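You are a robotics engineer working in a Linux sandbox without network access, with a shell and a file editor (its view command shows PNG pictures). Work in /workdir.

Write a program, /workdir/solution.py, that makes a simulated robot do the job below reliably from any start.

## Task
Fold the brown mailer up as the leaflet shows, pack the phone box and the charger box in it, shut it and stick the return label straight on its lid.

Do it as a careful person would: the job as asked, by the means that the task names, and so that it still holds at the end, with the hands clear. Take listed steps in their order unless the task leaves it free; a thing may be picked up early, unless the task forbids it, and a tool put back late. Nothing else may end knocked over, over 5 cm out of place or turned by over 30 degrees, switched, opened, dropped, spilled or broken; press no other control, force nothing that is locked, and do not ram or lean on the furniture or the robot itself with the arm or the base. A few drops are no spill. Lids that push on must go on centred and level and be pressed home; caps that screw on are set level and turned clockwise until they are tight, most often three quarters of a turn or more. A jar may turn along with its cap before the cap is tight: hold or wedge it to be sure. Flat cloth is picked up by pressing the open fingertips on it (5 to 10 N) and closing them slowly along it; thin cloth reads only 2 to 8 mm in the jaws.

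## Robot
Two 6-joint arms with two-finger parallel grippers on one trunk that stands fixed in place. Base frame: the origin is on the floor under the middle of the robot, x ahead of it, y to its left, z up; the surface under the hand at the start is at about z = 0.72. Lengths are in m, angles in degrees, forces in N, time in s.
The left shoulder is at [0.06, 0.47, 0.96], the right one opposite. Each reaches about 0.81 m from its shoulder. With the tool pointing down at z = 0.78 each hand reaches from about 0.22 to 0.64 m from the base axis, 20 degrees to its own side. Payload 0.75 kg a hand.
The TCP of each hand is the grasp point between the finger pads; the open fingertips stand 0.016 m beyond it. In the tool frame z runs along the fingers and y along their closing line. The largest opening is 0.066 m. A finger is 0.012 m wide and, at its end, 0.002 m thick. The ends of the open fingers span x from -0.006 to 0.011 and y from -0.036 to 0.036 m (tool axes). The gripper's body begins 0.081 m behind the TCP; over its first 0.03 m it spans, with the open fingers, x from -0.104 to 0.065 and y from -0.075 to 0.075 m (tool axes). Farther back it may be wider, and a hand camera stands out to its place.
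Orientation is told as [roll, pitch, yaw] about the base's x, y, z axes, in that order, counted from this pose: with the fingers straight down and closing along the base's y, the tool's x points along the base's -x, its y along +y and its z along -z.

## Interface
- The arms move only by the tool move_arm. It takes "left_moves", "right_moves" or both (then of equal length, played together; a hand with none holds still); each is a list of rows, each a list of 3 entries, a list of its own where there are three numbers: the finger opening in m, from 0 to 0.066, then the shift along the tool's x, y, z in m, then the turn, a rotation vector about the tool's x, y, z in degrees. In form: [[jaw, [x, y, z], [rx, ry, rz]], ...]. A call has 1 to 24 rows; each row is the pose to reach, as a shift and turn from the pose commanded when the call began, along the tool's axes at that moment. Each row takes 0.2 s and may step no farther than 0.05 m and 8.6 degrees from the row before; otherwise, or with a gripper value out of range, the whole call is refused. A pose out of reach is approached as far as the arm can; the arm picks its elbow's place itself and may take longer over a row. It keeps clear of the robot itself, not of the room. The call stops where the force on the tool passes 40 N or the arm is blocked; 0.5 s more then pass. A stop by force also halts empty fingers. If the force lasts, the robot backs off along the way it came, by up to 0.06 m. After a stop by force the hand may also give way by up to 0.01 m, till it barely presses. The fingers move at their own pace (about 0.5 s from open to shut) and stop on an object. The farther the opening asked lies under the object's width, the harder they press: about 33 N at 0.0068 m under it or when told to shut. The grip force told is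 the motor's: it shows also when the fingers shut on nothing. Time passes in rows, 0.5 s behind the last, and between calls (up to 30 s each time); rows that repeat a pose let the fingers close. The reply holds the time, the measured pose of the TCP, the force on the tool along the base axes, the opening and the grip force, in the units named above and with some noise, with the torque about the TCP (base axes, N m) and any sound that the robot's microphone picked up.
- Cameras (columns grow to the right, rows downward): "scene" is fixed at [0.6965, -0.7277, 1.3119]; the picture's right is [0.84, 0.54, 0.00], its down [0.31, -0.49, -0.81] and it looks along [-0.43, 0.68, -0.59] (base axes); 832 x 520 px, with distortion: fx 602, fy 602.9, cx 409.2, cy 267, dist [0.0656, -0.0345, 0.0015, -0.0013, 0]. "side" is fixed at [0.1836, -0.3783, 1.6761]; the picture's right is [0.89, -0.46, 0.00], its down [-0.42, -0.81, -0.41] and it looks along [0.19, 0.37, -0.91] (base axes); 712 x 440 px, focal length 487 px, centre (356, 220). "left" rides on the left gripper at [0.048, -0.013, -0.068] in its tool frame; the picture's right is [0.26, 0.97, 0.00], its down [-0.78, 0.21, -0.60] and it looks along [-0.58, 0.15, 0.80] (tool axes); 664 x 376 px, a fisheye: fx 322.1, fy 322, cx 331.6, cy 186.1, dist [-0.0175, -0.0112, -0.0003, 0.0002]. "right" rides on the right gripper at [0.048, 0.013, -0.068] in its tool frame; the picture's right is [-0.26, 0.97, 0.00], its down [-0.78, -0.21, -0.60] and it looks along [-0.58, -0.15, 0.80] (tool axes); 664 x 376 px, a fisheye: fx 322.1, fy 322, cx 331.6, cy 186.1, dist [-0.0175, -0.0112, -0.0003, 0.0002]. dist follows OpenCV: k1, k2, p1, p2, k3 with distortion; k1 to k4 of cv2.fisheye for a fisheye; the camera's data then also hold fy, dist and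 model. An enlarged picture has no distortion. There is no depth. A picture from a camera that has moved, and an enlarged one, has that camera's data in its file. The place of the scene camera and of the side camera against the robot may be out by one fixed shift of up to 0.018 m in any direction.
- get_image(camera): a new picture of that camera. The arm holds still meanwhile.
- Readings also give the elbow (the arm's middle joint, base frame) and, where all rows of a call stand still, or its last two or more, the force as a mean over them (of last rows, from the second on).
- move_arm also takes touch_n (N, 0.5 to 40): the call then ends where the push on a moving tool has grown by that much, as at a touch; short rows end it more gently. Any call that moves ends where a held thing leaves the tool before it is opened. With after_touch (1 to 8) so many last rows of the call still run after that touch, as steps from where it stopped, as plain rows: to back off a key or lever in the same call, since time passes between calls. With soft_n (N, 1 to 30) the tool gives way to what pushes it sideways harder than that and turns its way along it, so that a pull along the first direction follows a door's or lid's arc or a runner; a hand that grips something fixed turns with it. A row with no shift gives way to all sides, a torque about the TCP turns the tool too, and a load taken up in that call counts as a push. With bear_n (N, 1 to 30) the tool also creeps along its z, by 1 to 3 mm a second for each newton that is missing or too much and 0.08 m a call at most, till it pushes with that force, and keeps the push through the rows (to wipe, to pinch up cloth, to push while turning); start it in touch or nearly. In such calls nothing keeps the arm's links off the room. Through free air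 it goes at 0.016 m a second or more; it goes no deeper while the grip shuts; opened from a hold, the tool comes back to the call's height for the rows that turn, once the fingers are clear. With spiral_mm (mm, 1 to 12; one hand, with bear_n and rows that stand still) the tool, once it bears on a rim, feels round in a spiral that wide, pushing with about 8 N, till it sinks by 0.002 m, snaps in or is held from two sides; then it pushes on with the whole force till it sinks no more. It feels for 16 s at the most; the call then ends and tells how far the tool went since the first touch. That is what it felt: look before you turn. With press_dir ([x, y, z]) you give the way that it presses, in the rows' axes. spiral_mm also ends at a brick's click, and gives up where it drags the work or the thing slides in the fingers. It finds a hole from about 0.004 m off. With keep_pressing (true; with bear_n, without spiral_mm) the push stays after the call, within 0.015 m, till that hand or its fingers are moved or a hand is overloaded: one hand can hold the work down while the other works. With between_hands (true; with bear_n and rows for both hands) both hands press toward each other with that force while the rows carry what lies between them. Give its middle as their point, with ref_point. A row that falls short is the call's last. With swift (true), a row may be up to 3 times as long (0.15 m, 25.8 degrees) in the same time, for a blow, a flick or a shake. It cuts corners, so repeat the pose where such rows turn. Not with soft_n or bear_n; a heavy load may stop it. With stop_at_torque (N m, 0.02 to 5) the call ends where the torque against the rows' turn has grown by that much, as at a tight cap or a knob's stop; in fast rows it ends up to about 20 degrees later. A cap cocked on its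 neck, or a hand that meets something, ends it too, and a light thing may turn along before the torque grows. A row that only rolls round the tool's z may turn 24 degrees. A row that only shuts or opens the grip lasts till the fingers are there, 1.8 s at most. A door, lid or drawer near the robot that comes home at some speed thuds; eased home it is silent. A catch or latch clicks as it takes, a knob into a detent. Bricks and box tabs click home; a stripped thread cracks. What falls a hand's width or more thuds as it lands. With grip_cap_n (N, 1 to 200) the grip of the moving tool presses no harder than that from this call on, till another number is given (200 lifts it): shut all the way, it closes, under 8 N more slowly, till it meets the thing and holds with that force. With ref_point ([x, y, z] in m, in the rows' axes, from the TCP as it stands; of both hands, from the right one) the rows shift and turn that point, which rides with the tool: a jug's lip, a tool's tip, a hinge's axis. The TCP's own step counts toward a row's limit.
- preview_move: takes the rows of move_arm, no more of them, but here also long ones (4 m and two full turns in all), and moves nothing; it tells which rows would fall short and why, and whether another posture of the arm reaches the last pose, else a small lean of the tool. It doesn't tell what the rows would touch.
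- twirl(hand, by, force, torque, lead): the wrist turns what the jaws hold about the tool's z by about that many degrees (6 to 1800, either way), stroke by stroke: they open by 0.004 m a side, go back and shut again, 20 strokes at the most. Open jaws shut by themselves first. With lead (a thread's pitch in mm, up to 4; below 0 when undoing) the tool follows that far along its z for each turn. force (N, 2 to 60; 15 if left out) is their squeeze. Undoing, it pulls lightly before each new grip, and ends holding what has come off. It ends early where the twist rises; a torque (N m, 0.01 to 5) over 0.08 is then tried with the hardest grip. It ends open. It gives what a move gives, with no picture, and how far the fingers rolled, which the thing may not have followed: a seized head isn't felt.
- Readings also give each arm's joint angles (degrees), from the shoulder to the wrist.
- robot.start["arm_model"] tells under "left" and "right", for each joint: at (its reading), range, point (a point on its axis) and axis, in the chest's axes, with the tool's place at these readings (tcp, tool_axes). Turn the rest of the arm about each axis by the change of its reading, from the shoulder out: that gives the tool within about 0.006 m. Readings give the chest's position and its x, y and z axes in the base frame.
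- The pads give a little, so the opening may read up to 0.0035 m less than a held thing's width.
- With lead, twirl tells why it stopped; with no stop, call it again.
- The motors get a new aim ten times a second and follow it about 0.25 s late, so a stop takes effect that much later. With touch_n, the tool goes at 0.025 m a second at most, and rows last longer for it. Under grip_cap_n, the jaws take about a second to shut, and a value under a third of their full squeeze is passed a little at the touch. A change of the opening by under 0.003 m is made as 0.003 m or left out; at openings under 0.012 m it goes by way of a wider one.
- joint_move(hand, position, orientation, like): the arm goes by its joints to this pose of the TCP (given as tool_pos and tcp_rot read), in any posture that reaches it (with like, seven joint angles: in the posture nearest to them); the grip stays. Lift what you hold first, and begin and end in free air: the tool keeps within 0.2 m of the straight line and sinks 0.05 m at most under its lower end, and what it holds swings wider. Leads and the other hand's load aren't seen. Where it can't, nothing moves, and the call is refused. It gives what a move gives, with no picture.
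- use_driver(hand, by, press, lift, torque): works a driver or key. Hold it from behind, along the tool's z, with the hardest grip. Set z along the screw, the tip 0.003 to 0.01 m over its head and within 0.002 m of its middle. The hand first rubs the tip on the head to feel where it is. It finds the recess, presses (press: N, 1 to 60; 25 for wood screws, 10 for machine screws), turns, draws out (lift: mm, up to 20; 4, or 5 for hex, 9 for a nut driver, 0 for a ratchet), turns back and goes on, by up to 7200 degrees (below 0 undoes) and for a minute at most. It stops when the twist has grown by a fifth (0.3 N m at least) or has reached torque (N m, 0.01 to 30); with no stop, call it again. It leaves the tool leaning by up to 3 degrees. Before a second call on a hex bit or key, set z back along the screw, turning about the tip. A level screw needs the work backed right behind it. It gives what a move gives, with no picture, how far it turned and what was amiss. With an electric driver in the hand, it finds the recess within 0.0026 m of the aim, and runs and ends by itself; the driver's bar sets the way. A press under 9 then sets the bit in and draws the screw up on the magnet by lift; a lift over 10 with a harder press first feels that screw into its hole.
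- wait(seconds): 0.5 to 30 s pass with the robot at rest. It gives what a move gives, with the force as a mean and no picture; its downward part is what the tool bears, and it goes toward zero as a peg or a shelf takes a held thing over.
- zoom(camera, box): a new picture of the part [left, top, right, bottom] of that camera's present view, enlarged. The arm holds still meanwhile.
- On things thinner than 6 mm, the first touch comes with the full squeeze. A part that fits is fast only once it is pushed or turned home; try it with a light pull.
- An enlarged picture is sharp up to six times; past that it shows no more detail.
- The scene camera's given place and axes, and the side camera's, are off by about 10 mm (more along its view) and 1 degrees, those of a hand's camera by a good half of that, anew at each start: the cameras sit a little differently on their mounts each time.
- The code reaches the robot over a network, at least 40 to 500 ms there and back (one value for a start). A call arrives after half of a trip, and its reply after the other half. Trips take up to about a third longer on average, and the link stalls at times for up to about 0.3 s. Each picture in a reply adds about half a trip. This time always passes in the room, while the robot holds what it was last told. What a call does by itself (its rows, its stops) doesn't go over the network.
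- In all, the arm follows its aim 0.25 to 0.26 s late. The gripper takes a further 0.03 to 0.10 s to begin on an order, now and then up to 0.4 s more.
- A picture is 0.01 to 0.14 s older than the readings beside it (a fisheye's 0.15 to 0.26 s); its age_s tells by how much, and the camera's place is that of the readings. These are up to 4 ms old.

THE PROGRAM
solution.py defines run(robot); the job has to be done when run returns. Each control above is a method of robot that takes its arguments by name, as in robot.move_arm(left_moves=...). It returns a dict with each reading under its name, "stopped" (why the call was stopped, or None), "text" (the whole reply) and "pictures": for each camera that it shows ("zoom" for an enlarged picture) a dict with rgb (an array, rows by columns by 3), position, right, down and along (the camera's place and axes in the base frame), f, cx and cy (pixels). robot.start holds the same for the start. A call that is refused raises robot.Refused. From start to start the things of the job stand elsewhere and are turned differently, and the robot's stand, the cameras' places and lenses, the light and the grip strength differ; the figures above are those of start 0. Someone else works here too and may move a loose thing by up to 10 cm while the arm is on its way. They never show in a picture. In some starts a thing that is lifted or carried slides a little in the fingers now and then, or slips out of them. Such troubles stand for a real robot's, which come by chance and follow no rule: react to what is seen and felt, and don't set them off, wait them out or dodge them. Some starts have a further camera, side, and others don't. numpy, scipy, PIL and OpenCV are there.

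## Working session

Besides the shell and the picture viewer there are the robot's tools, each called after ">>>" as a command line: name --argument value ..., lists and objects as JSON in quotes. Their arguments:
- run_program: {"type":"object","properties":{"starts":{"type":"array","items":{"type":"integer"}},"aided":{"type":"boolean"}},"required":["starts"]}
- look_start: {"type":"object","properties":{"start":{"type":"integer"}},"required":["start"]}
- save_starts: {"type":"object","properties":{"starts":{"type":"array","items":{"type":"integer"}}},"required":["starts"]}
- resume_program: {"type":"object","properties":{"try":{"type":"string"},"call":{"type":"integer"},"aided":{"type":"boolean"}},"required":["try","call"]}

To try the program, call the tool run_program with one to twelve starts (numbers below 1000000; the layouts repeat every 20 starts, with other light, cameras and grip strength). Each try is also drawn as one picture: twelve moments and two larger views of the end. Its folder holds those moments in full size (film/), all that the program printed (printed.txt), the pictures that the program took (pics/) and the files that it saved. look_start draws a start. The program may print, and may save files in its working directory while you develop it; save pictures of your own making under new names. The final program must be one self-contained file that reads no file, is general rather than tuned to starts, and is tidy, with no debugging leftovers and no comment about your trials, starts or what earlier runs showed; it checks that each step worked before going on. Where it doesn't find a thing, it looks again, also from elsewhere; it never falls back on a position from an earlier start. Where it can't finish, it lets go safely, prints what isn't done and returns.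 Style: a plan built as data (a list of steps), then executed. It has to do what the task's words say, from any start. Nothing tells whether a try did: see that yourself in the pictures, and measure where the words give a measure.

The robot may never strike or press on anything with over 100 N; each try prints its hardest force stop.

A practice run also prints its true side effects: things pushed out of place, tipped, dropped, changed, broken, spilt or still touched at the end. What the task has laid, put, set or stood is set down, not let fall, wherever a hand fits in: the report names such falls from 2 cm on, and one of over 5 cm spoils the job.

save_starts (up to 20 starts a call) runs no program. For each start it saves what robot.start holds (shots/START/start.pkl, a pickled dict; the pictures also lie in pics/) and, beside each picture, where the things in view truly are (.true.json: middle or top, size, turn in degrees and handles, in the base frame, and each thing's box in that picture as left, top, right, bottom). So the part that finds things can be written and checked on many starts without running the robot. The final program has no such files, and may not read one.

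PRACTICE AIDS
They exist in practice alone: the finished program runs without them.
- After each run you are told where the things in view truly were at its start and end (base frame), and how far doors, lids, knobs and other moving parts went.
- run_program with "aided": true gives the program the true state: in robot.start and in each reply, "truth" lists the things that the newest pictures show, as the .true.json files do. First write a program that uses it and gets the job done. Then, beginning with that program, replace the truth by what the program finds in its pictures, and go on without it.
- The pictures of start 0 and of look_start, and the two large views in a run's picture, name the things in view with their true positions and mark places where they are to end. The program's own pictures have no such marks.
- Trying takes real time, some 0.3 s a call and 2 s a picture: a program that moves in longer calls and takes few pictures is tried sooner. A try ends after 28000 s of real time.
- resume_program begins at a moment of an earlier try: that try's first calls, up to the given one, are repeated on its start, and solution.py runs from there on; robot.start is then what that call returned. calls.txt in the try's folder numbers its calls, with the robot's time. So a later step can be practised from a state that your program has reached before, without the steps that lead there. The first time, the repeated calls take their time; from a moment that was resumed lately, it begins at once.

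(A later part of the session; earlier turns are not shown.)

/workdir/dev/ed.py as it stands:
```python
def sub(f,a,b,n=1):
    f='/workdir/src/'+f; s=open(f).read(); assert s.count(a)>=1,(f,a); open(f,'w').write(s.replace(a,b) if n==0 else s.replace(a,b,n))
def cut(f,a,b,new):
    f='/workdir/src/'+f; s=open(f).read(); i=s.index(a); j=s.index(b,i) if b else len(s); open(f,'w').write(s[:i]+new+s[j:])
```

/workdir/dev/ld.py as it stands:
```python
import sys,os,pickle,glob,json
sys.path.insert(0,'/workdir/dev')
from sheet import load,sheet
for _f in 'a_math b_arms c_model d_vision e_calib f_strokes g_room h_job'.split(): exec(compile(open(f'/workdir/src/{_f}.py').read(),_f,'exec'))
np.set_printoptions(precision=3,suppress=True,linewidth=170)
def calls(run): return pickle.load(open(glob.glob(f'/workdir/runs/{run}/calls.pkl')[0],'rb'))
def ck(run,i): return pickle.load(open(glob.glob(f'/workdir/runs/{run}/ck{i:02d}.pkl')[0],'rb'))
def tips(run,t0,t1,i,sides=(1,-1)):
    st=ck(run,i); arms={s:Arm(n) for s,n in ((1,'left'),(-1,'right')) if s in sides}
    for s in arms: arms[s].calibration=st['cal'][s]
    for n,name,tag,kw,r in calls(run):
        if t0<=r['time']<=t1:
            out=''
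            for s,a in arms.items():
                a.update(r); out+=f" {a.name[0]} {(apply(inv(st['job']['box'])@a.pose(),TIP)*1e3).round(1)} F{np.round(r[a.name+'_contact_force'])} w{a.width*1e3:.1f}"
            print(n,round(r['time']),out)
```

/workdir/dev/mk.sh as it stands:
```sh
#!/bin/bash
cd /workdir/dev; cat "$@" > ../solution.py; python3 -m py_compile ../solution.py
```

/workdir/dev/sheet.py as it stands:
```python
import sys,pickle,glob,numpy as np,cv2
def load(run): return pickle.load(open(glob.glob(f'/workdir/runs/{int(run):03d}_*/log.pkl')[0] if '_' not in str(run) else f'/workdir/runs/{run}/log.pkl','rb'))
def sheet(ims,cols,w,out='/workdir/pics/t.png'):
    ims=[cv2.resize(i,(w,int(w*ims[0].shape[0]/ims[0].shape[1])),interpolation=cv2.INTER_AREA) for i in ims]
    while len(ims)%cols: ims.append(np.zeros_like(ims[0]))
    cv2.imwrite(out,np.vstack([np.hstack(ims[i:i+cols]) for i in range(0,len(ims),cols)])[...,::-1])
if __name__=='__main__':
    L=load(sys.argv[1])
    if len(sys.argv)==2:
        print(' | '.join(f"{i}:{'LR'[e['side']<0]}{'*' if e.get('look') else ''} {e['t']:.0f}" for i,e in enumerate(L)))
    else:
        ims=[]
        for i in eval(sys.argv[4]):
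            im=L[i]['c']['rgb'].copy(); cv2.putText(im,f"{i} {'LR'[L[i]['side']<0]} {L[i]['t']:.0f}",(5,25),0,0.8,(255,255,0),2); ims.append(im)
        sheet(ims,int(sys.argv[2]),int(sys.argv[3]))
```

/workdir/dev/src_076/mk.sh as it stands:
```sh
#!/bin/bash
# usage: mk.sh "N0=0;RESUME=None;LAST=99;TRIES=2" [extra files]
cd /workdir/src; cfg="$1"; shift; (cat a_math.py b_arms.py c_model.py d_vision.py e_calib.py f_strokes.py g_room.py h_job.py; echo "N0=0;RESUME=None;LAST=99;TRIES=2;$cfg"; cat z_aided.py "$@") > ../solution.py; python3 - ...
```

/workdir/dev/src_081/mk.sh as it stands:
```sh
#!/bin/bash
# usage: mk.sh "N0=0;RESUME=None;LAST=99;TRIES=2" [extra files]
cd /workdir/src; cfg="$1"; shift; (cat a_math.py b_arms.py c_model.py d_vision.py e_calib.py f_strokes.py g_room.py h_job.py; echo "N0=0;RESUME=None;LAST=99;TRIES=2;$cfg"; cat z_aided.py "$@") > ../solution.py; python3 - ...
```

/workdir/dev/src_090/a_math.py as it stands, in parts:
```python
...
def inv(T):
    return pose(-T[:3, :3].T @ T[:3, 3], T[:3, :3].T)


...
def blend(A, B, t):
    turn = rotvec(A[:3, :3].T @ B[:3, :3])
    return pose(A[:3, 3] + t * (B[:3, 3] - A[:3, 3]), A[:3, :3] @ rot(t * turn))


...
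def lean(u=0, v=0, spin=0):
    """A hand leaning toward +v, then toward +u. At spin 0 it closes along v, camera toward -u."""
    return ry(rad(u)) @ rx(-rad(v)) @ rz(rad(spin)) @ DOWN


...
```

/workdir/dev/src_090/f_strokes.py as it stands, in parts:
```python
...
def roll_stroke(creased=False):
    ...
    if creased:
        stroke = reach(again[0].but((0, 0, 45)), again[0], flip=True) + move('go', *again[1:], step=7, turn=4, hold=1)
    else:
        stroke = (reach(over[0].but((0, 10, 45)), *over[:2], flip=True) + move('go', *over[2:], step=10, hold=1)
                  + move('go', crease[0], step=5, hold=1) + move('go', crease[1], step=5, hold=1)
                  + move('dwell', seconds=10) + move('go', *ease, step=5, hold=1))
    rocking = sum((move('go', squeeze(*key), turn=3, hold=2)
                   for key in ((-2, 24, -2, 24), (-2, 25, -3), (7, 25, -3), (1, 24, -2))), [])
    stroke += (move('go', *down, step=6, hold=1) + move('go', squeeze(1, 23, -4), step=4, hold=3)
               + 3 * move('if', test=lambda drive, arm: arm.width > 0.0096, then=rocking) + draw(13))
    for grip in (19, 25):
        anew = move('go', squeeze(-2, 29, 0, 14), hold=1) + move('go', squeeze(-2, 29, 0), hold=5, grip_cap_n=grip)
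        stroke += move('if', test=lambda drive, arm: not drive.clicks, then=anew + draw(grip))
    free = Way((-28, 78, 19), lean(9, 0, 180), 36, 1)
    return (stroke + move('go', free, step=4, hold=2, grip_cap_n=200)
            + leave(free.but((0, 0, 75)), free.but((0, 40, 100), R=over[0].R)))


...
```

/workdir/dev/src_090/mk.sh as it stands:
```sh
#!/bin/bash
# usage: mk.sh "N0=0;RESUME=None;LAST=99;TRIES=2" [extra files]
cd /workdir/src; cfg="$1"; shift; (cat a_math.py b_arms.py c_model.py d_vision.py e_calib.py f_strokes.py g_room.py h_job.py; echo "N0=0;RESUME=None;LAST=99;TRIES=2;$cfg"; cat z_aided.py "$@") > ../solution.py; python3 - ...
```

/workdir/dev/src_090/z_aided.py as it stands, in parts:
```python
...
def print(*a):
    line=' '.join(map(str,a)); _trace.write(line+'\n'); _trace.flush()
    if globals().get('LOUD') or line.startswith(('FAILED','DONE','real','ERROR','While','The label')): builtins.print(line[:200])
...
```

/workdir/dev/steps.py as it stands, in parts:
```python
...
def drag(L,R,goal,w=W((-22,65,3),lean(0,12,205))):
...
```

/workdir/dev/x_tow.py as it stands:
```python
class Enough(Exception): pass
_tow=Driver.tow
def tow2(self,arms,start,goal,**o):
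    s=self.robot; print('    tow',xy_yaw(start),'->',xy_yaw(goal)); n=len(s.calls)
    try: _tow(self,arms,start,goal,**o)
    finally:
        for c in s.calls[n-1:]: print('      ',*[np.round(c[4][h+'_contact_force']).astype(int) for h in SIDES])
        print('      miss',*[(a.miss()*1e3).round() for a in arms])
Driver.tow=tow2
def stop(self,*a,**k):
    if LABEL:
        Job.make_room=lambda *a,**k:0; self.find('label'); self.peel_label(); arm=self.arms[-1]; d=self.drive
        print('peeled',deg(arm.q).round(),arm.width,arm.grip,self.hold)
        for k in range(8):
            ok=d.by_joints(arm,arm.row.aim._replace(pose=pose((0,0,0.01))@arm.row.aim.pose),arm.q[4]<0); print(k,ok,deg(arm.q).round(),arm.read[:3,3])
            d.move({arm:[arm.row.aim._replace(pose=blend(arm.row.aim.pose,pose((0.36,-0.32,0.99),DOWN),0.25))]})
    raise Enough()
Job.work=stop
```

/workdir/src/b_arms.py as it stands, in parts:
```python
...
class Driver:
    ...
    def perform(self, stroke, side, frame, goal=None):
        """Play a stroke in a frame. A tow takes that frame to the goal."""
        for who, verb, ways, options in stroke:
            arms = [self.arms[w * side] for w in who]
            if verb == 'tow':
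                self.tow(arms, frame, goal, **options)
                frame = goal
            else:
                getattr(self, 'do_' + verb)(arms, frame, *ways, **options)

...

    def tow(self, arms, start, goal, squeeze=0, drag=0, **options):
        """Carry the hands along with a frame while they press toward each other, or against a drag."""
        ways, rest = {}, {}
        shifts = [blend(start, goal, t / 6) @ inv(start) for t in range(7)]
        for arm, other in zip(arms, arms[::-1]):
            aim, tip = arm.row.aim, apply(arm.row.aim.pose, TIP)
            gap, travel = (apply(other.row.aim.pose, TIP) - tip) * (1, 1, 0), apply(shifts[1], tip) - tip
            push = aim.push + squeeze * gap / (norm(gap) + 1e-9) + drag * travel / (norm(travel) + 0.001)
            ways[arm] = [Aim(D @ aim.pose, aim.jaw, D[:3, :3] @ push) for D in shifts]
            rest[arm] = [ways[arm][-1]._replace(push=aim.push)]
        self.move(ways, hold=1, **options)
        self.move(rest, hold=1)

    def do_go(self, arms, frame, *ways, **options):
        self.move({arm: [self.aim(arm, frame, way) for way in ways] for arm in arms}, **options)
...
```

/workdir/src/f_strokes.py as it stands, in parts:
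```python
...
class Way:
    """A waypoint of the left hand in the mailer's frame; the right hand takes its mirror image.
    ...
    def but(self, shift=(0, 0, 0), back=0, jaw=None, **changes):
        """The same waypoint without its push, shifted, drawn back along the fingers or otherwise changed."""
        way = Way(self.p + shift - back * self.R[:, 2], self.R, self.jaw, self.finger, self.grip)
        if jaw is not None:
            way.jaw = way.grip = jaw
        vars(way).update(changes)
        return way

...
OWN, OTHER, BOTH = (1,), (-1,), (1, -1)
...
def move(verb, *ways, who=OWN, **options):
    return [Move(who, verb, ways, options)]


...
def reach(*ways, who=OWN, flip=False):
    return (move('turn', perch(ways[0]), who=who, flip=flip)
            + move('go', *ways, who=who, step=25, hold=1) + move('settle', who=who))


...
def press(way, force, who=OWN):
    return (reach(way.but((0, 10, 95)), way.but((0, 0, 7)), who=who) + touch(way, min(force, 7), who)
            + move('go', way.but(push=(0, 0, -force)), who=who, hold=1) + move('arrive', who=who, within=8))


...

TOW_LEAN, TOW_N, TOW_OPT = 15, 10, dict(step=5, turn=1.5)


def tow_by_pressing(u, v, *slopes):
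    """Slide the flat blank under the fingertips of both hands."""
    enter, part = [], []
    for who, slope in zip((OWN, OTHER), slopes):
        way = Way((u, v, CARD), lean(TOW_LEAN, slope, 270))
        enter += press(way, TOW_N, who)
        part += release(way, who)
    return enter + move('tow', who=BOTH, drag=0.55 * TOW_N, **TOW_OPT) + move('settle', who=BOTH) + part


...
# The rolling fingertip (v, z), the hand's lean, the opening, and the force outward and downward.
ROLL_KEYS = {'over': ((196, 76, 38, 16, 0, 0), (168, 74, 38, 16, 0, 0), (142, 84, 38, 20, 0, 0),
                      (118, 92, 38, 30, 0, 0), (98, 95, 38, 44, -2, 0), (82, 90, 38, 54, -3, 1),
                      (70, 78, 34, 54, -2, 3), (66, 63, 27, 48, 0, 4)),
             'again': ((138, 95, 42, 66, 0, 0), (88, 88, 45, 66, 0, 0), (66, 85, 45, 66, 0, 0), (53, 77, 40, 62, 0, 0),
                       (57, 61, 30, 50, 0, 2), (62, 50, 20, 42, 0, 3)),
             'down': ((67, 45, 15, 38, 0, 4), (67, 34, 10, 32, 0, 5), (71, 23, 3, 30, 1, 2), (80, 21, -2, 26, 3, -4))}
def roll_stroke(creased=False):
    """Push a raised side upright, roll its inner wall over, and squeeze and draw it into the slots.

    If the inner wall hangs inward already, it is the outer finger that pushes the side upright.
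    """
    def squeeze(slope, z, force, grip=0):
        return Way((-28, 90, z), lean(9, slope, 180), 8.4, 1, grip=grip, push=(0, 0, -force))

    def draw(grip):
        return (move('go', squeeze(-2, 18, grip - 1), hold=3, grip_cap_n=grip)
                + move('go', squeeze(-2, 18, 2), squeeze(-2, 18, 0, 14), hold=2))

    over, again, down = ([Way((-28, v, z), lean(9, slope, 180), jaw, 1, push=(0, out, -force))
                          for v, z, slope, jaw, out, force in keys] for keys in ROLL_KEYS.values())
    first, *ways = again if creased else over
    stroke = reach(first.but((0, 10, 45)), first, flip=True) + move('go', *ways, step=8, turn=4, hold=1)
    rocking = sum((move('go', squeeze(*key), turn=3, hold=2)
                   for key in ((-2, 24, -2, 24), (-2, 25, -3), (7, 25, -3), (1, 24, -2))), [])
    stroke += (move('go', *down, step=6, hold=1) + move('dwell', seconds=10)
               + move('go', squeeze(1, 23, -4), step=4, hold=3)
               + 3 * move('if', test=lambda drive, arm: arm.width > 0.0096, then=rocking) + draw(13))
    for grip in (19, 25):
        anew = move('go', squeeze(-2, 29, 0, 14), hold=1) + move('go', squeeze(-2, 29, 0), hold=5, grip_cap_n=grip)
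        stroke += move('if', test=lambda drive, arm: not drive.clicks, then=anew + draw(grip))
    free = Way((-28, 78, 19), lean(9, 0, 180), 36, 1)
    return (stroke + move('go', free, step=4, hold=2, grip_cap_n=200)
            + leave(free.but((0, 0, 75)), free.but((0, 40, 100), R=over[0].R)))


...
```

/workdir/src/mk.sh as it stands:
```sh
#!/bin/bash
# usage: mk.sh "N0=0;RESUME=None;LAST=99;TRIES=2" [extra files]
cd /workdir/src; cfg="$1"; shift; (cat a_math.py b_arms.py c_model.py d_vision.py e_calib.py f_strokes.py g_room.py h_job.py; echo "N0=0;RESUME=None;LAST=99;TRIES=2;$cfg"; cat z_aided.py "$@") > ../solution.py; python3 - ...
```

>>> run_program --starts '[37,26,23]' --aided true

```text
start 37: the program ran to its end; ended at 207 s after 155 calls; force stops 0; side effects: pa label is still touched; picture: runs/091_start37/film.png
truly, at the start (base frame, m): brown mailer middle [0.313, -0.054, 0.721], turned -59.0 degrees; phone box middle [0.5, 0.194, 0.729], turned -15.0 degrees; brown mailer inside top [0.317, -0.052, 0.723], turned -59.0 degrees; charger box middle [0.374, 0.24, 0.729], turned 17.0 degrees; return label middle [0.381, -0.337, 0.795], turned -67.0 degrees; brown mailer right front ear middle [0.302, -0.2, 0.721], turned to -0.0 degrees (shut 90.0, open 0.0); brown mailer right outer wall middle [0.379, -0.164, 0.722], turned to 0.0 degrees (shut 90.0, open 0.0); brown mailer right wall top middle [0.395, -0.192, 0.722], turned to -0.0 degrees (shut 90.0, open 0.0); brown mailer front wall middle [0.24, -0.097, 0.721], turned to -0.0 degrees (shut 90.0, open 0.0); brown mailer right inner wall middle [0.412, -0.22, 0.722], turned to -0.0 degrees (shut 90.0, open 0.0); brown mailer right back ear middle [0.447,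 -0.114, 0.722], turned to 0.0 degrees (shut 90.0, open 0.0); brown mailer back wall middle [0.387, -0.01, 0.721], turned to -0.0 degrees (shut 90.0, open 0.0); label feeder middle [0.42, -0.32, 0.757], turned -67.0 degrees; brown mailer left back ear middle [0.325, 0.093, 0.722], turned to 0.0 degrees (shut 90.0, open 0.0); brown mailer left lid wing middle [0.405, 0.127, 0.722], turned to 0.0 degrees (shut 90.0, open 0.0); brown mailer left front ear middle [0.179, 0.006, 0.721], turned to -0.0 degrees (shut 90.0, open 0.0)
truly, at the end (base frame, m): brown mailer middle [0.346, -0.04, 0.722], turned -89.0 degrees; phone box middle [0.5, 0.194, 0.729], turned -15.0 degrees; brown mailer inside top [0.35, -0.04, 0.723], turned -89.0 degrees; charger box middle [0.374, 0.24, 0.729], turned 17.0 degrees; return label middle [0.377, -0.337, 0.872], turned -67.0 degrees; label feeder middle [0.42, -0.32, 0.757], turned -67.0 degrees; brown mailer left inner wall middle [0.343, 0.153, 0.722], turned to -0.0 degrees (shut 90.0, open 0.0); silver charging socket middle [0.305, -0.455, 0.722], turned -90.0 degrees; white display middle [0.375, -0.48, 0.722], turned -90.0 degrees; brown mailer left wall top middle [0.343, 0.12, 0.722], turned to 0.9 degrees (shut 90.0, open 0.0); brown mailer right inner wall middle [0.35, -0.234, 0.722], turned to -0.1 degrees (shut 90.0, open 0.0); brown mailer left outer wall middle [0.344, 0.088, 0.722], turned to 0.0 degrees (shut 90.0, open 0.0); grey keypad middle [0.455, -0.48, 0.723], turned -90.0 degrees; blue battery cover middle [0.225, -0.46, 0.724], turned -90.0 degrees; brown mailer left front ear middle [0.259, 0.078, 0.722], turned to 0.1 degrees (shut 90.0, open 0.0); brown mailer left back ear middle [0.429, 0.081, 0.722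], turned to 0.0 degrees (shut 90.0, open 0.0)
truly, parts that move: brown mailer right front ear turns from 90 (shut) to 0 (open) degrees: -0 at the start, -0 to 0.1 on the way, 0 at the end; brown mailer right outer wall turns from 90 (shut) to 0 (open) degrees: 0 at the start, -0.1 to 0 on the way, 0 at the end; brown mailer right wall top turns from 90 (shut) to 0 (open) degrees: -0 at the start, -0 to 0.7 on the way, 0.6 at the end; brown mailer front wall turns from 90 (shut) to 0 (open) degrees: -0 at the start, -0 to 0.3 on the way, 0.3 at the end; brown mailer right inner wall turns from 90 (shut) to 0 (open) degrees: -0 at the start, -0.2 to -0 on the way, -0.1 at the end; brown mailer right back ear turns from 90 (shut) to 0 (open) degrees: 0 at the start, -0.2 to 0.1 on the way, -0 at the end; brown mailer back wall turns from 90 (shut) to 0 (open) degrees: -0 at the start, -0 to -0 on the way, -0 at the end; brown mailer left back ear turns from 90 (shut) to 0 (open) degrees: 0 at the start, -0.1 to 0.3 on the way, 0 at the end
ERROR TypeError('list indices must be integers or slices, not numpy.bool') [('run', 2212), ('carry_out', 2064), ('raise_wall', 1843), ('stop', 2247), ('by_joints', 411)]
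real 146

start 26: the program ran to its end; ended at 218 s after 151 calls; force stops 0; side effects: pa label is still touched; picture: runs/091_start26/film.png
truly, at the start (base frame, m): brown mailer middle [0.268, 0.11, 0.721], turned -76.0 degrees; phone box middle [0.469, 0.361, 0.729], turned -170.0 degrees; brown mailer inside top [0.272, 0.111, 0.723], turned -76.0 degrees; charger box middle [0.34, 0.324, 0.729], turned -48.0 degrees; return label middle [0.443, -0.177, 0.795], turned -80.0 degrees; brown mailer right outer wall middle [0.299, -0.014, 0.721], turned to -0.0 degrees (shut 90.0, open 0.0); brown mailer right wall top middle [0.306, -0.046, 0.721], turned to 0.0 degrees (shut 90.0, open 0.0); brown mailer right front ear middle [0.214, -0.027, 0.721], turned to -0.0 degrees (shut 90.0, open 0.0); brown mailer right inner wall middle [0.314, -0.077, 0.721], turned to 0.0 degrees (shut 90.0, open 0.0); brown mailer right back ear middle [0.379, 0.014, 0.721], turned to 0.0 degrees (shut 90.0, open 0.0); brown mailer front wall middle [0.185, 0.09, 0.721], turned to 0.0 degrees (shut 90.0, open 0.0); brown mailer back wall middle [0.352, 0.131, 0.721], turned to -0.0 degrees (shut 90.0, open 0.0); brown mailer right lid wing middle [0.46, 0.046, 0.721], turned to 0.0 degrees (shut 90.0, open 0.0); brown mailer left inner wall middle [0.222, 0.298, 0.721], turned to 0.0 degrees (shut 90.0, open 0.0); brown mailer left back ear middle [0.321, 0.247, 0.721], turned to 0.0 degrees (shut 90.0, open 0.0); brown mailer left lid wing middle [0.408, 0.257, 0.721], turned to 0.0 degrees (shut 90.0, open 0.0)
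truly, at the end (base frame, m): brown mailer middle [0.33, 0.091, 0.722], turned -91.0 degrees; phone box middle [0.469, 0.361, 0.729], turned -170.0 degrees; brown mailer inside top [0.334, 0.091, 0.723], turned -91.0 degrees; charger box middle [0.334, 0.359, 0.729], turned -48.0 degrees; return label middle [0.435, -0.179, 0.872], turned -81.0 degrees; label feeder middle [0.485, -0.17, 0.757], turned -80.0 degrees; brown mailer left inner wall middle [0.334, 0.284, 0.722], turned to -0.0 degrees (shut 90.0, open 0.0); brown mailer left wall top middle [0.333, 0.252, 0.722], turned to 0.7 degrees (shut 90.0, open 0.0); brown mailer right inner wall middle [0.327, -0.102, 0.722], turned to 0.1 degrees (shut 90.0, open 0.0); brown mailer left outer wall middle [0.333, 0.219, 0.722], turned to 0.0 degrees (shut 90.0, open 0.0); brown mailer right wall top middle [0.327, -0.07, 0.722], turned to 0.9 degrees (shut 90.0, open 0.0); white display middle [0.425, -0.33, 0.722], turned -90.0 degrees; brown mailer left back ear middle [0.417, 0.21, 0.722], turned to 0.1 degrees (shut 90.0, open 0.0); brown mailer left front ear middle [0.248, 0.213, 0.722], turned to 0.0 degrees (shut 90.0, open 0.0); brown mailer right back ear middle [0.413, -0.03, 0.722], turned to 0.1 degrees (shut 90.0, open 0.0); brown mailer right outer wall middle [0.328, -0.037, 0.722], turned to 0.0 degrees (shut 90.0, open 0.0)
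truly, parts that move: brown mailer right outer wall turns from 90 (shut) to 0 (open) degrees: -0 at the start, -0.1 to -0 on the way, 0 at the end; brown mailer right wall top turns from 90 (shut) to 0 (open) degrees: 0 at the start, 0 to 1 on the way, 0.9 at the end; brown mailer right front ear turns from 90 (shut) to 0 (open) degrees: -0 at the start, -0 to -0 on the way, 0 at the end; brown mailer right inner wall turns from 90 (shut) to 0 (open) degrees: 0 at the start, 0 to 0.1 on the way, 0.1 at the end; brown mailer right back ear turns from 90 (shut) to 0 (open) degrees: 0 at the start, 0 to 0.1 on the way, 0.1 at the end; brown mailer front wall turns from 90 (shut) to 0 (open) degrees: 0 at the start, 0 to 0.2 on the way, 0.2 at the end; brown mailer back wall turns from 90 (shut) to 0 (open) degrees: -0 at the start, -0 to 0.1 on the way, 0 at the end; brown mailer right lid wing turns from 90 (shut) to 0 (open) degrees: 0 at the start, 0 to 0 on the way, 0 at the end
ERROR TypeError('list indices must be integers or slices, not numpy.bool') [('run', 2212), ('carry_out', 2064), ('raise_wall', 1843), ('stop', 2247), ('by_joints', 411)]
real 145

start 23: the program ran to its end; ended at 219 s after 150 calls; force stops 0; side effects: pa label is still touched; picture: runs/091_start23/film.png
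truly, at the start (base frame, m): brown mailer middle [0.291, 0.025, 0.721], turned -67.0 degrees; phone box middle [0.612, 0.268, 0.729], turned 71.0 degrees; brown mailer inside top [0.295, 0.027, 0.723], turned -67.0 degrees; charger box middle [0.291, 0.282, 0.729], turned -110.0 degrees; return label middle [0.421, -0.241, 0.795], turned -73.0 degrees; label feeder middle [0.462, -0.228, 0.757], turned -73.0 degrees; brown mailer right wall top middle [0.354, -0.123, 0.721], turned to 0.0 degrees (shut 90.0, open 0.0); brown mailer right inner wall middle [0.367, -0.152, 0.721], turned to 0.0 degrees (shut 90.0, open 0.0); brown mailer right outer wall middle [0.341, -0.092, 0.721], turned to -0.0 degrees (shut 90.0, open 0.0); brown mailer right back ear middle [0.416, -0.052, 0.721], turned to 0.0 degrees (shut 90.0, open 0.0); brown mailer right front ear middle [0.26, -0.118, 0.721], turned to -0.0 degrees (shut 90.0, open 0.0); brown mailer right lid wing middle [0.491, -0.007, 0.721], turned to 0.0 degrees (shut 90.0, open 0.0); brown mailer back wall middle [0.37, 0.059, 0.721], turned to -0.0 degrees (shut 90.0, open 0.0); brown mailer lid middle [0.448, 0.092, 0.721], turned to -0.0 degrees (shut 90.0, open 0.0); brown mailer front wall middle [0.212, -0.008, 0.721], turned to 0.0 degrees (shut 90.0, open 0.0); brown mailer left lid wing middle [0.406, 0.192, 0.721], turned to 0.0 degrees (shut 90.0, open 0.0)
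truly, at the end (base frame, m): brown mailer middle [0.331, 0.049, 0.722], turned -94.0 degrees; phone box middle [0.612, 0.268, 0.729], turned 71.0 degrees; brown mailer inside top [0.335, 0.049, 0.723], turned -94.0 degrees; charger box middle [0.234, 0.3, 0.729], turned -110.0 degrees; return label middle [0.42, -0.241, 0.872], turned -73.0 degrees; label feeder middle [0.463, -0.228, 0.757], turned -73.0 degrees; brown mailer left inner wall middle [0.343, 0.242, 0.722], turned to -0.0 degrees (shut 90.0, open 0.0); brown mailer left wall top middle [0.341, 0.209, 0.722], turned to 0.6 degrees (shut 90.0, open 0.0); silver charging socket middle [0.355, -0.355, 0.722], turned -90.0 degrees; brown mailer left outer wall middle [0.339, 0.177, 0.721], turned to -0.0 degrees (shut 90.0, open 0.0); brown mailer right inner wall middle [0.318, -0.144, 0.722], turned to -0.2 degrees (shut 90.0, open 0.0); white display middle [0.425, -0.38, 0.722], turned -90.0 degrees; brown mailer left back ear middle [0.423, 0.163, 0.722], turned to 0.1 degrees (shut 90.0, open 0.0); blue battery cover middle [0.275, -0.36, 0.724], turned -90.0 degrees; brown mailer left front ear middle [0.254, 0.174, 0.722], turned to 0.0 degrees (shut 90.0, open 0.0); red earpiece middle [0.355, -0.405, 0.722], turned -90.0 degrees
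truly, parts that move: brown mailer right wall top turns from 90 (shut) to 0 (open) degrees: 0 at the start, 0 to 0.7 on the way, 0.7 at the end; brown mailer right inner wall turns from 90 (shut) to 0 (open) degrees: 0 at the start, -0.2 to 0 on the way, -0.2 at the end; brown mailer right outer wall turns from 90 (shut) to 0 (open) degrees: -0 at the start, -0.1 to -0 on the way, -0 at the end; brown mailer right back ear turns from 90 (shut) to 0 (open) degrees: 0 at the start, 0 to 0.1 on the way, 0.1 at the end; brown mailer right front ear turns from 90 (shut) to 0 (open) degrees: -0 at the start, -0 to -0 on the way, 0 at the end; brown mailer right lid wing turns from 90 (shut) to 0 (open) degrees: 0 at the start, 0 to 0 on the way, 0 at the end; brown mailer back wall turns from 90 (shut) to 0 (open) degrees: -0 at the start, -0 to -0 on the way, -0 at the end; brown mailer lid turns from 90 (shut) to 0 (open) degrees: -0 at the start, -0 to -0 on the way, -0 at the end
ERROR TypeError('list indices must be integers or slices, not numpy.bool') [('run', 2212), ('carry_out', 2064), ('raise_wall', 1843), ('stop', 2247), ('by_joints', 411)]
real 147
```

```bash
cd /workdir; for r in $(ls runs | tail -3); do echo == $r; sed -n '/^2 /,$p' runs/$r/trace.txt | cut -c1-150; done
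```

```text
== 091_start23
2 raise the front wall @77
  plan 90 opt0 [0.335 0.02 ] -8 tow=6 gap 8 margin 6 lee 17 things 4
  plan 31 opt0 [0.335 0.04 ] -4 tow=4 gap 23 margin 9 lee 20 things 3
    slide charger [0.288 0.28 ] [-0.06  0.02]
    seen charger [0.229 0.3  ] -110.0
    slid, off by [ 4. -2.]
  145s #26  | moved [0 0] 0 
  plan 31 opt0 [0.335 0.04 ] -4 tow=4 gap 23 margin 9 lee 20 things 4
    tow [0.287 0.025 0.4  ] -> [ 0.335  0.04  -0.07 ]
       [-2  2 15] [-3 -3 15]
       [-11   2  16] [7 7 9]
       [-11   2  16] [6 6 8]
       [-1 -3 12] [ 2 -1 11]
      miss [-4.  3. -0.] [-7. 13.  0.]
    settle 178s [ 4.9 14.6] [3.2 4.8]
  191s #28  | moved [-8  6] 0 
  plan 18 opt0 [0.327 0.047] -4 tow=None gap 26 margin 1 lee 20 things 4
peeled [  48.    4.  148. -134.   38. -111.] 0.0003 22.6 Hold(turn=0, u=0, v=0.0)
ERROR TypeError('list indices must be integers or slices, not numpy.bool') [('run', 2212), ('carry_out', 2064), ('raise_wall', 1843), ('stop', 2247), 
settles [1.9 3.1 1.3]
real 147
== 091_start26
2 raise the front wall @78
  plan 94 opt0 [0.335 0.05 ] -4 tow=6 gap 12 margin 9 lee 20 things 4
  plan 35 opt0 [0.335 0.08 ] 0 tow=6 gap 24 margin 7 lee 14 things 3
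    slide charger [0.338 0.32 ] [-0.01  0.04]
    seen charger [0.328 0.361] 131.0
    slid, off by [ 4. -4.]
  144s #27  | moved [0 1] 0 
  plan 35 opt0 [0.335 0.08 ] 0 tow=6 gap 24 margin 7 lee 14 things 4
    tow [0.264 0.108 0.24 ] -> [0.335 0.08  0.   ]
       [ 1 -3  2] [-6 -9 17]
       [-10   5  16] [2 9 9]
       [-11   4  15] [2 9 9]
       [-1 -2 12] [6 0 8]
      miss [-4.  0. -1.] [-17.  13.  -0.]
    settle 180s [ 4.4 21.8] [ 4.6 27.4]
  193s #29  | moved [-8  9] -1 
  plan 55 opt0 [0.327 0.089] -1 tow=None gap 22 margin -1 lee 14 things 4
peeled [  58.   14.  131. -106.   43. -125.] 0.0001 30.0 Hold(turn=0, u=0, v=0.0)
ERROR TypeError('list indices must be integers or slices, not numpy.bool') [('run', 2212), ('carry_out', 2064), ('raise_wall', 1843), ('stop', 2247), 
settles [1.9 4.8 4.4]
real 145
== 091_start37
2 raise the front wall @72
  plan 44 opt0 [ 0.325 -0.05 ] -12 tow=4 gap 22 margin 5 lee 10 things 4
    tow [ 0.309 -0.054  0.542] -> [ 0.325 -0.05  -0.209]
       [-2  4 15] [-5 -4 13]
       [-15   8  20] [8 4 5]
       [-9  6 14] [6 1 7]
       [ 0  0 11] [-3  2  8]
      miss [-8. -1. -0.] [ 7.  1. -0.]
    settle 124s [8.5 7.3] [5.2 0.5]
  137s #23  | moved [15 11] 18 
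  plan 61 opt0 [ 0.335 -0.03 ] 0 tow=0 gap 22 margin 7 lee 15 things 4
    tow [ 0.342 -0.042  0.099] -> [ 0.335 -0.03   0.   ]
       [ 0  0 12] [-3 -1 16]
       [-8  0 14] [8 2 6]
       [-1  0 12] [ 0  3 10]
      miss [-1. -1.  0.] [ 5. -2.  0.]
  185s #25  | moved [  7 -10] 1 
  plan 33 opt0 [ 0.342 -0.04 ] 1 tow=None gap 12 margin 4 lee 12 things 4
peeled [-20.  18. 144.  84.  76. -59.] 0.0003 33.5 Hold(turn=45, u=0, v=10.0)
ERROR TypeError('list indices must be integers or slices, not numpy.bool') [('run', 2212), ('carry_out', 2064), ('raise_wall', 1843), ('stop', 2247), 
settles [2.2 2.4 1.4]
real 146
```

```bash
cd /workdir; cat > dev/t2.py <<'EOF'
exec(open('/workdir/dev/ed.py').read())
sub('f_strokes.py',"TOW_LEAN, TOW_N, TOW_OPT = 15, 10, dict(step=5, turn=1.5)\n\n\n","")
sub('f_strokes.py',"lean(TOW_LEAN, slope, 270)","lean(15, slope, 270)")
sub('f_strokes.py',"press(way, TOW_N, who)","press(way, 11, who)")
sub('f_strokes.py',"move('tow', who=BOTH, drag=0.55 * TOW_N, **TOW_OPT) + move('settle', who=BOTH) + part","move('tow', who=BOTH, drag=5, slip=0.12, step=5, turn=1.5) + part")
sub('b_arms.py',"""                self.tow(arms, frame, goal, **options)
                frame = goal
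""","""                frame = self.tow(arms, frame, goal, **options)
""")
sub('b_arms.py','''squeeze=0, drag=0, **options):
        """Carry the hands along with a frame while they press toward each other, or against a drag."""
        ways, rest = {}, {}
        shifts = [blend(start, goal, t / 6) @ inv(start) for t in range(7)]''','''squeeze=0, drag=0, slip=0, **options):
        """Carry the hands along with a frame, pressing toward each other or against a drag. Returns where it ends."""
        ways, rest = {}, {}
        shifts = [blend(start, goal, t) @ inv(start) for t in np.linspace(0, 1 + slip, 7)]''')
sub('b_arms.py',"""        self.move(rest, hold=1)
""","""        self.move(rest, hold=1)
        return shifts[-1] @ start
""")
EOF
python3 dev/t2.py; sed -i 's/arm.q\[4\]<0)/bool(arm.q[4]<0))/; s/try: _tow(self/try: return _tow(self/' dev/x_tow.py; cd src;  ./mk.sh "TRIES=2;LABEL=1" ../dev/x_tow.py
```

```text
(no output)
```

>>> run_program --starts '[37]' --aided true

```text
start 37: the program ran to its end; ended at 171 s after 130 calls; force stops 0; side effects: pa label is still touched; picture: runs/092_start37/film.png
truly, at the start (base frame, m): brown mailer middle [0.313, -0.054, 0.721], turned -59.0 degrees; phone box middle [0.5, 0.194, 0.729], turned -15.0 degrees; brown mailer inside top [0.317, -0.052, 0.723], turned -59.0 degrees; charger box middle [0.374, 0.24, 0.729], turned 17.0 degrees; return label middle [0.381, -0.337, 0.795], turned -67.0 degrees; brown mailer right front ear middle [0.302, -0.2, 0.721], turned to -0.0 degrees (shut 90.0, open 0.0); brown mailer right outer wall middle [0.379, -0.164, 0.722], turned to 0.0 degrees (shut 90.0, open 0.0); brown mailer right wall top middle [0.395, -0.192, 0.722], turned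 to -0.0 degrees (shut 90.0, open 0.0); brown mailer front wall middle [0.24, -0.097, 0.721], turned to -0.0 degrees (shut 90.0, open 0.0); brown mailer right inner wall middle [0.412, -0.22, 0.722], turned to -0.0 degrees (shut 90.0, open 0.0); brown mailer right back ear middle [0.447, -0.114, 0.722], turned to 0.0 degrees (shut 90.0, open 0.0); brown mailer back wall middle [0.387, -0.01, 0.721], turned to -0.0 degrees (shut 90.0, open 0.0); label feeder middle [0.42, -0.32, 0.757], turned -67.0 degrees; brown mailer left back ear middle [0.325, 0.093, 0.722], turned to 0.0 degrees (shut 90.0, open 0.0); brown mailer left lid wing middle [0.405, 0.127, 0.722], turned to 0.0 degrees (shut 90.0, open 0.0); brown mailer left front ear middle [0.179, 0.006, 0.721], turned to -0.0 degrees (shut 90.0, open 0.0)
truly, at the end (base frame, m): brown mailer middle [0.343, -0.046, 0.722], turned -95.0 degrees; phone box middle [0.5, 0.194, 0.729], turned -15.0 degrees; brown mailer inside top [0.347, -0.046, 0.723], turned -95.0 degrees; charger box middle [0.374, 0.24, 0.729], turned 17.0 degrees; return label middle [0.373, -0.322, 0.958], turned -11.0 degrees; brown mailer left inner wall middle [0.361, 0.147, 0.722], turned to 0.1 degrees (shut 90.0, open 0.0); brown mailer left wall top middle [0.358, 0.115, 0.722], turned to 1.2 degrees (shut 90.0, open 0.0); brown mailer left outer wall middle [0.355, 0.082, 0.721], turned to -0.0 degrees (shut 90.0, open 0.0); brown mailer left back ear middle [0.438, 0.066, 0.722], turned to 0.2 degrees (shut 90.0, open 0.0); brown mailer left front ear middle [0.27, 0.081, 0.722], turned to 0.2 degrees (shut 90.0, open 0.0); label feeder middle [0.42, -0.32, 0.757], turned -67.0 degrees; brown mailer left lid wing middle [0.524, 0.047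, 0.722], turned to 0.1 degrees (shut 90.0, open 0.0); brown mailer right inner wall middle [0.326, -0.238, 0.722], turned to -0.1 degrees (shut 90.0, open 0.0); brown mailer back wall middle [0.429, -0.053, 0.722], turned to -0.0 degrees (shut 90.0, open 0.0); brown mailer right wall top middle [0.329, -0.206, 0.722], turned to 0.4 degrees (shut 90.0, open 0.0); silver charging socket middle [0.305, -0.455, 0.722], turned -90.0 degrees
truly, parts that move: brown mailer right front ear turns from 90 (shut) to 0 (open) degrees: -0 at the start, -0 to 0.1 on the way, 0.1 at the end; brown mailer right outer wall turns from 90 (shut) to 0 (open) degrees: 0 at the start, 0 to 0 on the way, -0 at the end; brown mailer right wall top turns from 90 (shut) to 0 (open) degrees: -0 at the start, -0 to 0.4 on the way, 0.4 at the end; brown mailer front wall turns from 90 (shut) to 0 (open) degrees: -0 at the start, -0 to 0.2 on the way, 0.2 at the end; brown mailer right inner wall turns from 90 (shut) to 0 (open) degrees: -0 at the start, -0.1 to -0 on the way, -0.1 at the end; brown mailer right back ear turns from 90 (shut) to 0 (open) degrees: 0 at the start, 0 to 0.1 on the way, 0.1 at the end; brown mailer back wall turns from 90 (shut) to 0 (open) degrees: -0 at the start, -0 to 0.1 on the way, -0 at the end; brown mailer left back ear turns from 90 (shut) to 0 (open) degrees: 0 at the start, 0 to 0.2 on the way, 0.2 at the end
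ERROR Enough() [('run', 2209), ('carry_out', 2061), ('raise_wall', 1840), ('stop', 2246)]
real 115
```

```bash
cd /workdir; for r in $(ls runs | tail -1); do echo == $r; sed -n '/^2 /,$p' runs/$r/trace.txt | cut -c1-150; done; cd src; ./mk.sh "TRIES=1;RESUME=[('090_start26',9),('090_start28',8)];LAST=9;TRACE=lambda s,arms,ways,o:2*(s.tag.startswith('roll') and ways[0].finger==1 and ways[0].p[2]<100)"
```

```text
== 092_start37
2 raise the front wall @72
  plan 44 opt0 [ 0.325 -0.05 ] -12 tow=4 gap 22 margin 5 lee 10 things 4
    tow [ 0.309 -0.053  0.541] -> [ 0.325 -0.05  -0.209]
       [ 1 -1  9] [-1  2 15]
       [-17  12  24] [8 4 6]
       [-11   8  17] [8 0 7]
       [ 2 -2 13] [-2  2  9]
      miss [-5.  1.  0.] [7. 3. 0.]
  134s #23  | moved [13  7] 7 
  plan 34 opt0 [ 0.339 -0.045] -5 tow=None gap 12 margin 4 lee 13 things 4
peeled [-20.  17. 145.  84.  76. -59.] 0.0003 33.4 Hold(turn=45, u=0, v=10.0)
0 True [-20.  16. 145.  83.  76. -57.] [ 0.344 -0.368  0.896]
1 True [-11.  -0. 138.  66.  65. -34.] [ 0.349 -0.359  0.926]
2 True [ -2.  -7. 130.  48.  62. -15.] [ 0.352 -0.35   0.95 ]
3 True [  5.  -9. 123.  34.  64.  -2.] [ 0.354 -0.343  0.97 ]
4 True [ 11.  -8. 118.  24.  67.   7.] [ 0.357 -0.34   0.982]
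5 True [ 15.  -7. 113.  17.  70.  12.] [ 0.359 -0.335  0.991]
6 True [ 18.  -7. 110.  12.  74.  16.] [ 0.359 -0.332  1.001]
7 True [ 20.  -6. 108.   8.  76.  18.] [ 0.36  -0.33   1.007]
ERROR Enough() [('run', 2209), ('carry_out', 2061), ('raise_wall', 1840), ('stop', 2246)]
settles [0.8 1.3 0.7]
real 115
```

>>> resume_program --try "090_start26" --call 507 --aided true

```text
start 26: the program ran to its end; ended at 1029 s after 130 calls; force stops 1, the hardest at 40 N; side effects: none; picture: runs/093_start26/film.png
truly, at the start (base frame, m): brown mailer middle [0.268, 0.11, 0.721], turned -76.0 degrees; phone box middle [0.469, 0.361, 0.729], turned -170.0 degrees; brown mailer inside top [0.272, 0.111, 0.723], turned -76.0 degrees; charger box middle [0.34, 0.324, 0.729], turned -48.0 degrees; return label middle [0.443, -0.177, 0.795], turned -80.0 degrees; brown mailer right outer wall middle [0.299, -0.014, 0.721], turned to -0.0 degrees (shut 90.0, open 0.0); brown mailer right wall top middle [0.306, -0.046, 0.721], turned to 0.0 degrees (shut 90.0, open 0.0); brown mailer right front ear middle [0.214, -0.027, 0.721], turned to -0.0 degrees (shut 90.0, open 0.0); brown mailer right inner wall middle [0.314, -0.077, 0.721], turned to 0.0 degrees (shut 90.0, open 0.0); brown mailer right back ear middle [0.379, 0.014, 0.721], turned to 0.0 degrees (shut 90.0, open 0.0); brown mailer front wall middle [0.185, 0.09, 0.721], turned to 0.0 degrees (shut 90.0, open 0.0); brown mailer back wall middle [0.352, 0.131, 0.721], turned to -0.0 degrees (shut 90.0, open 0.0); brown mailer right lid wing middle [0.46, 0.046, 0.721], turned to 0.0 degrees (shut 90.0, open 0.0); brown mailer left inner wall middle [0.222, 0.298, 0.721], turned to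 0.0 degrees (shut 90.0, open 0.0); brown mailer left back ear middle [0.321, 0.247, 0.721], turned to 0.0 degrees (shut 90.0, open 0.0); brown mailer left lid wing middle [0.408, 0.257, 0.721], turned to 0.0 degrees (shut 90.0, open 0.0)
truly, at the end (base frame, m): brown mailer middle [0.351, -0.003, 0.721], turned -101.0 degrees; phone box middle [0.469, 0.361, 0.729], turned -170.0 degrees; brown mailer inside top [0.355, -0.003, 0.723], turned -101.0 degrees; charger box middle [0.344, 0.33, 0.729], turned -39.0 degrees; return label middle [0.442, -0.181, 0.795], turned -78.0 degrees; brown mailer left lid wing middle [0.433, 0.092, 0.836], turned to 0.1 degrees (shut 90.0, open 0.0); brown mailer right lid wing middle [0.389, -0.121, 0.836], turned to 1.0 degrees (shut 90.0, open 0.0); brown mailer right inner wall middle [0.313, -0.192, 0.726], turned to 9.1 degrees (shut 90.0, open 0.0); blue battery cover middle [0.275, -0.31, 0.724], turned -90.0 degrees; brown mailer left wall top middle [0.37, 0.091, 0.781], turned to 84.6 degrees (shut 90.0, open 0.0); silver charging socket middle [0.355, -0.305, 0.722], turned -90.0 degrees; brown mailer right wall top middle [0.32, -0.16, 0.722], turned to -0.5 degrees (shut 90.0, open 0.0); brown mailer left outer wall middle [0.371, 0.094, 0.751], turned to 89.5 degrees (shut 90.0, open 0.0); brown mailer left inner wall middle [0.369, 0.087, 0.752], turned to 94.6 degrees (shut 90.0, open 0.0); brown mailer left front ear middle [0.338, 0.097, 0.751], turned to 89.5 degrees (shut 90.0, open 0.0); brown mailer left back ear middle [0.402, 0.084, 0.751], turned to 89.5 degrees (shut 90.0, open 0.0)
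truly, parts that move: brown mailer right outer wall turns from 90 (shut) to 0 (open) degrees: -0 at the start, -3.4 to 1.1 on the way, 0.5 at the end; brown mailer right wall top turns from 90 (shut) to 0 (open) degrees: 0 at the start, -0.7 to 10.5 on the way, -0.5 at the end; brown mailer right front ear turns from 90 (shut) to 0 (open) degrees: -0 at the start, -25.3 to 164.9 on the way, 86.6 at the end; brown mailer right inner wall turns from 90 (shut) to 0 (open) degrees: 0 at the start, 0 to 29.1 on the way, 9.1 at the end; brown mailer right back ear turns from 90 (shut) to 0 (open) degrees: 0 at the start, -19.9 to 170.4 on the way, 89.1 at the end; brown mailer front wall turns from 90 (shut) to 0 (open) degrees: 0 at the start, 0 to 145.4 on the way, 88 at the end; brown mailer back wall turns from 90 (shut) to 0 (open) degrees: -0 at the start, -0.4 to 87.9 on the way, 87.9 at the end; brown mailer right lid wing turns from 90 (shut) to 0 (open) degrees: 0 at the start, -1.4 to 1.2 on the way, 1 at the end
DONE @ 638
real 130
```

```bash
cd /workdir; for r in $(ls runs | tail -1); do echo == $r; cat runs/$r/trace.txt | cut -c1-150; done
```

```text
== 093_start26
9 roll the left side over @509
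  plan 17 opt0 [ 0.347 -0.007] -12 tow=None gap 22 margin 13 lee 5 things 4
#0 [-28 168  74] l d[ 0 -2 -1] F[-4  2  0] w15.6/0 
#1 [-28 142  84] l d[ 0 -2  1] F[ 0  1 -4] w18.5/0 outerL=58.9
#2 [-28 118  92] l d[ 0 -2  2] F[-2  1 -1] w29.8/0 outerL=74.4 back_earL=85.9
#3 [-28  98  95] l d[-4 -6  3] F[-4  4  2] w43.9/0 innerL=15.5 topL=3.1 outerL=88.1 back_earL=89.1
#4 [-28  82  90] l d[-3 -8  4] F[-5  4  3] w54.2/0 topL=12.7 innerL=28.4 outerL=90.4
#5 [-28  70  78] l d[-3 -7  3] F[-5  2  4] w54.7/1 topL=31.4 innerL=37.2
#6 [-28  66  63] l d[-3  2 -3] F[-5  3  4] w48.5/1 topL=70.1 innerL=40.5 outerL=81.8
#7 [-28  67  45] l d[-3  1 -2] F[-4  2  3] w38.5/1 topL=77.7 outerL=87.8 innerL=58.5
#8 [-28  67  34] l d[-3  1 -3] F[-3  2  4] w32.4/0 innerL=70.9
#9 [-28  71  23] l d[-2  0  1] F[-3  1  3] w29.5/0 innerL=80.0
#10 [-28  80  21] l d[0 1 4] F[-6  1  0] w26.0/2 innerL=93.9
#11 [-28  90  23] l d[ 1 -2  2] F[ 8 -7  0] w8.4/30 innerL=112.8 outerL=90.0 topL=67.1
#12 [-28  90  18] l d[ 1 -2  4] F[-4  2 18] w9.0/13 innerL=107.6 topL=72.6
#13 [-28  90  18] l d[ 1 -2  4] F[-4  4  6] w9.0/13 
#14 [-28  90  18] l d[ 1 -2  1] F[-1  0  1] w14.0/0 
#15 [-28  90  29] l d[ 1 -2  2] F[ 3 -3 -2] w14.0/0 
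#16 [-28  90  29] l d[ 1 -2  2] F[ 3 -4  0] w9.0/20 
#17 [-28  90  18] l d[ 3 -2  2] F[-6  3 23] w8.9/17 innerL=102.2 topL=78.1
#18 [-28  90  18] l d[ 3 -2  2] F[0 1 7] w9.0/17 
#19 [-28  90  18] l d[ 2 -4  2] F[1 1 1] w14.0/0 
#20 [-28  90  29] l d[ 1 -4  3] F[ 5 -3 -4] w14.0/0 
#21 [-28  90  29] l d[ 1 -2  3] F[ 4 -3  0] w9.1/21 
   ! 972 heard: click, click
#22 [-28  90  18] l d[ 4 -2  3] F[-6  3 29] w8.6/22 innerL=100.1 topL=80.3 back=87.1
#23 [-28  90  18] l d[ 4 -3  3] F[-5  4  6] w8.8/22 
#24 [-28  90  18] l d[ 3 -4  3] F[-3  1  2] w13.8/0 
#25 [-28  78  19] l d[-1 -1 -1] F[ 5 -4 -3] w35.8/0 
#26 [-28  78  94] l d[-3 -3  0] F[ 0 -1 -3] w35.8/0 
#27 [-28 118 119] l d[0 0 0] F[ 5 -3 -2] w35.8/0 
#28 [-15 195 145] l d[ 1 -1  0] F[-1  0 -4] w35.8/0 
  1004s #29 back_earL=90 outerL=101 topL=-15 innerL=82 | moved [0 0] 0  topL!79 outerL!90 innerL!100
  1028s #31  | moved [-1  3] 0  topL!85 outerL!90 innerL!95
DONE @ 638
settles [2.  1.6 0.8]
real 130
```

```bash
cd /workdir; cat > dev/clk.py <<'EOF'
exec(open('/workdir/dev/ld.py').read())
for pre in sys.argv[1:]:
  for d in sorted(glob.glob(f'/workdir/runs/{pre}*')):
    run=os.path.basename(d); out=''
    for n,name,tag,kw,r in calls(run):
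        if not tag.startswith('roll'): continue
        h='left' if 'left' in tag else 'right'
        cap=kw.get('grip_cap_n')
        if name=='wait' and kw['seconds']>=5: out+=f' |{h[0]}'
        if name=='move_arm' and h+'_moves' in kw and r[h+'_grasp_force']>5 and r[h+'_gripper_width']>0.002: out+=f" {r[h+'_gripper_width']*1e3:.1f}/{r[h+'_grasp_force']:.0f}"+(f"F{r[h+'_contact_force'][2]:.0f}" if cap else '')
        if 'click' in str(r.get('heard')): out+=' CLICK'
    print(run,out)
EOF
python3 dev/clk.py 088 089 090 093
```

```text
088_start18  |l 8.0/33 8.8/12F14 CLICK |r 8.4/33 8.8/12F13 CLICK
089_start1  |l 8.3/30 8.7/11F14 CLICK |r 8.5/30 8.7/13F16 CLICK
090_start22  |l 8.4/33 8.8/13F19 CLICK |r 12.1/33 8.4/33 9.0/33 8.4/33 9.0/13F20 CLICK
090_start26  |l |l 2.5/30 2.5/30 2.5/30 2.5/30 2.5/30 2.5/30 2.5/30 2.5/30 2.5/30 2.5/30 |l 8.3/29 8.6/13F18 8.4/21F-8 8.6/18F25 8.3/23F-1 8.4/24F31 8.2/30 8.6/14F18 8.4/22F-2 8.6/17F24 8.4/24F-1 8.5/23F32
090_start28 
090_start34  |l 13.4/20 8.5/20 9.2/20 8.5/20 9.0/11F17 CLICK |r |r
090_start37  |l 8.2/33 8.8/12F18 CLICK |r 10.5/33 8.2/33 9.2/33 8.2/33 8.8/13F17 CLICK
090_start38  |l 8.1/33 8.7/13F14 CLICK |r 8.4/33 9.0/12F14 CLICK
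093_start26  |l 8.4/30 9.0/14F19 9.0/13 9.0/20F1 9.0/17F23 8.9/17 9.1/20F-1 8.6/22F28 CLICK 8.8/22
```

```bash
cd /workdir; cat > dev/t2.py <<'EOF'
exec(open('/workdir/dev/ed.py').read())
cut('f_strokes.py',"ROLL_KEYS = {","             'again'","""ROLL_KEYS = {'over': ((196, 76, 38, 16, 0, 0), (168, 74, 38, 16, 0, 0), (142, 82, 38, 16, 0, 0),
                      (118, 85, 38, 24, 0, 0), (100, 85, 38, 36, -1, 0), (88, 81, 36, 44, -3, 2),
                      (81, 72, 33, 42, -3, 5), (80, 63, 30, 32, -2, 8), (80, 55, 27, 21, -2, 10)),
             'ease': ((79, 60, 26, 26, 0, 2), (71, 59, 22, 38, 0, 1), (68, 53, 20, 42, 0, 3)),
""")
cut('f_strokes.py','    over, again, down','    rocking =','''    over, ease, again, down = ([Way((-28, v, z), lean(9, slope, 180), jaw, 1, push=(0, out, -force))
                                for v, z, slope, jaw, out, force in keys] for keys in ROLL_KEYS.values())
    first, *ways = again if creased else over
    stroke = reach(first.but((0, 10, 45)), first, flip=True) + move('go', *ways, step=7, turn=4, hold=2)
    if not creased:
        stroke += move('dwell', seconds=10) + move('go', *ease, step=5, hold=1)
''')
sub('f_strokes.py',"stroke += (move('go', *down, step=6, hold=1) + move('dwell', seconds=10)\n               + move('go', squeeze(1, 23, -4), step=4, hold=3)\n               + 3","stroke += (move('go', *down, step=6, hold=1) + move('go', squeeze(1, 23, -4), step=4, hold=3)\n               + 3")
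sub('f_strokes.py',"hold=3, grip_cap_n=grip)\n                + move('go', squeeze(-2, 18, 2)","hold=8, grip_cap_n=grip)\n                + move('go', squeeze(-2, 18, 2)")
sub('f_strokes.py',"for grip in (19, 25):","for grip in (19, 25, 25):")
EOF
python3 dev/t2.py; cd src; ./mk.sh "TRIES=1;RESUME=[('090_start26',9),('090_start28',8)];LAST=9;TRACE=lambda s,arms,ways,o:2*(s.tag.startswith('roll') and ways[0].finger==1 and 20<ways[0].p[2]<100 or o.get('grip_cap_n',200)<100)"
```

```text
(no output)
```

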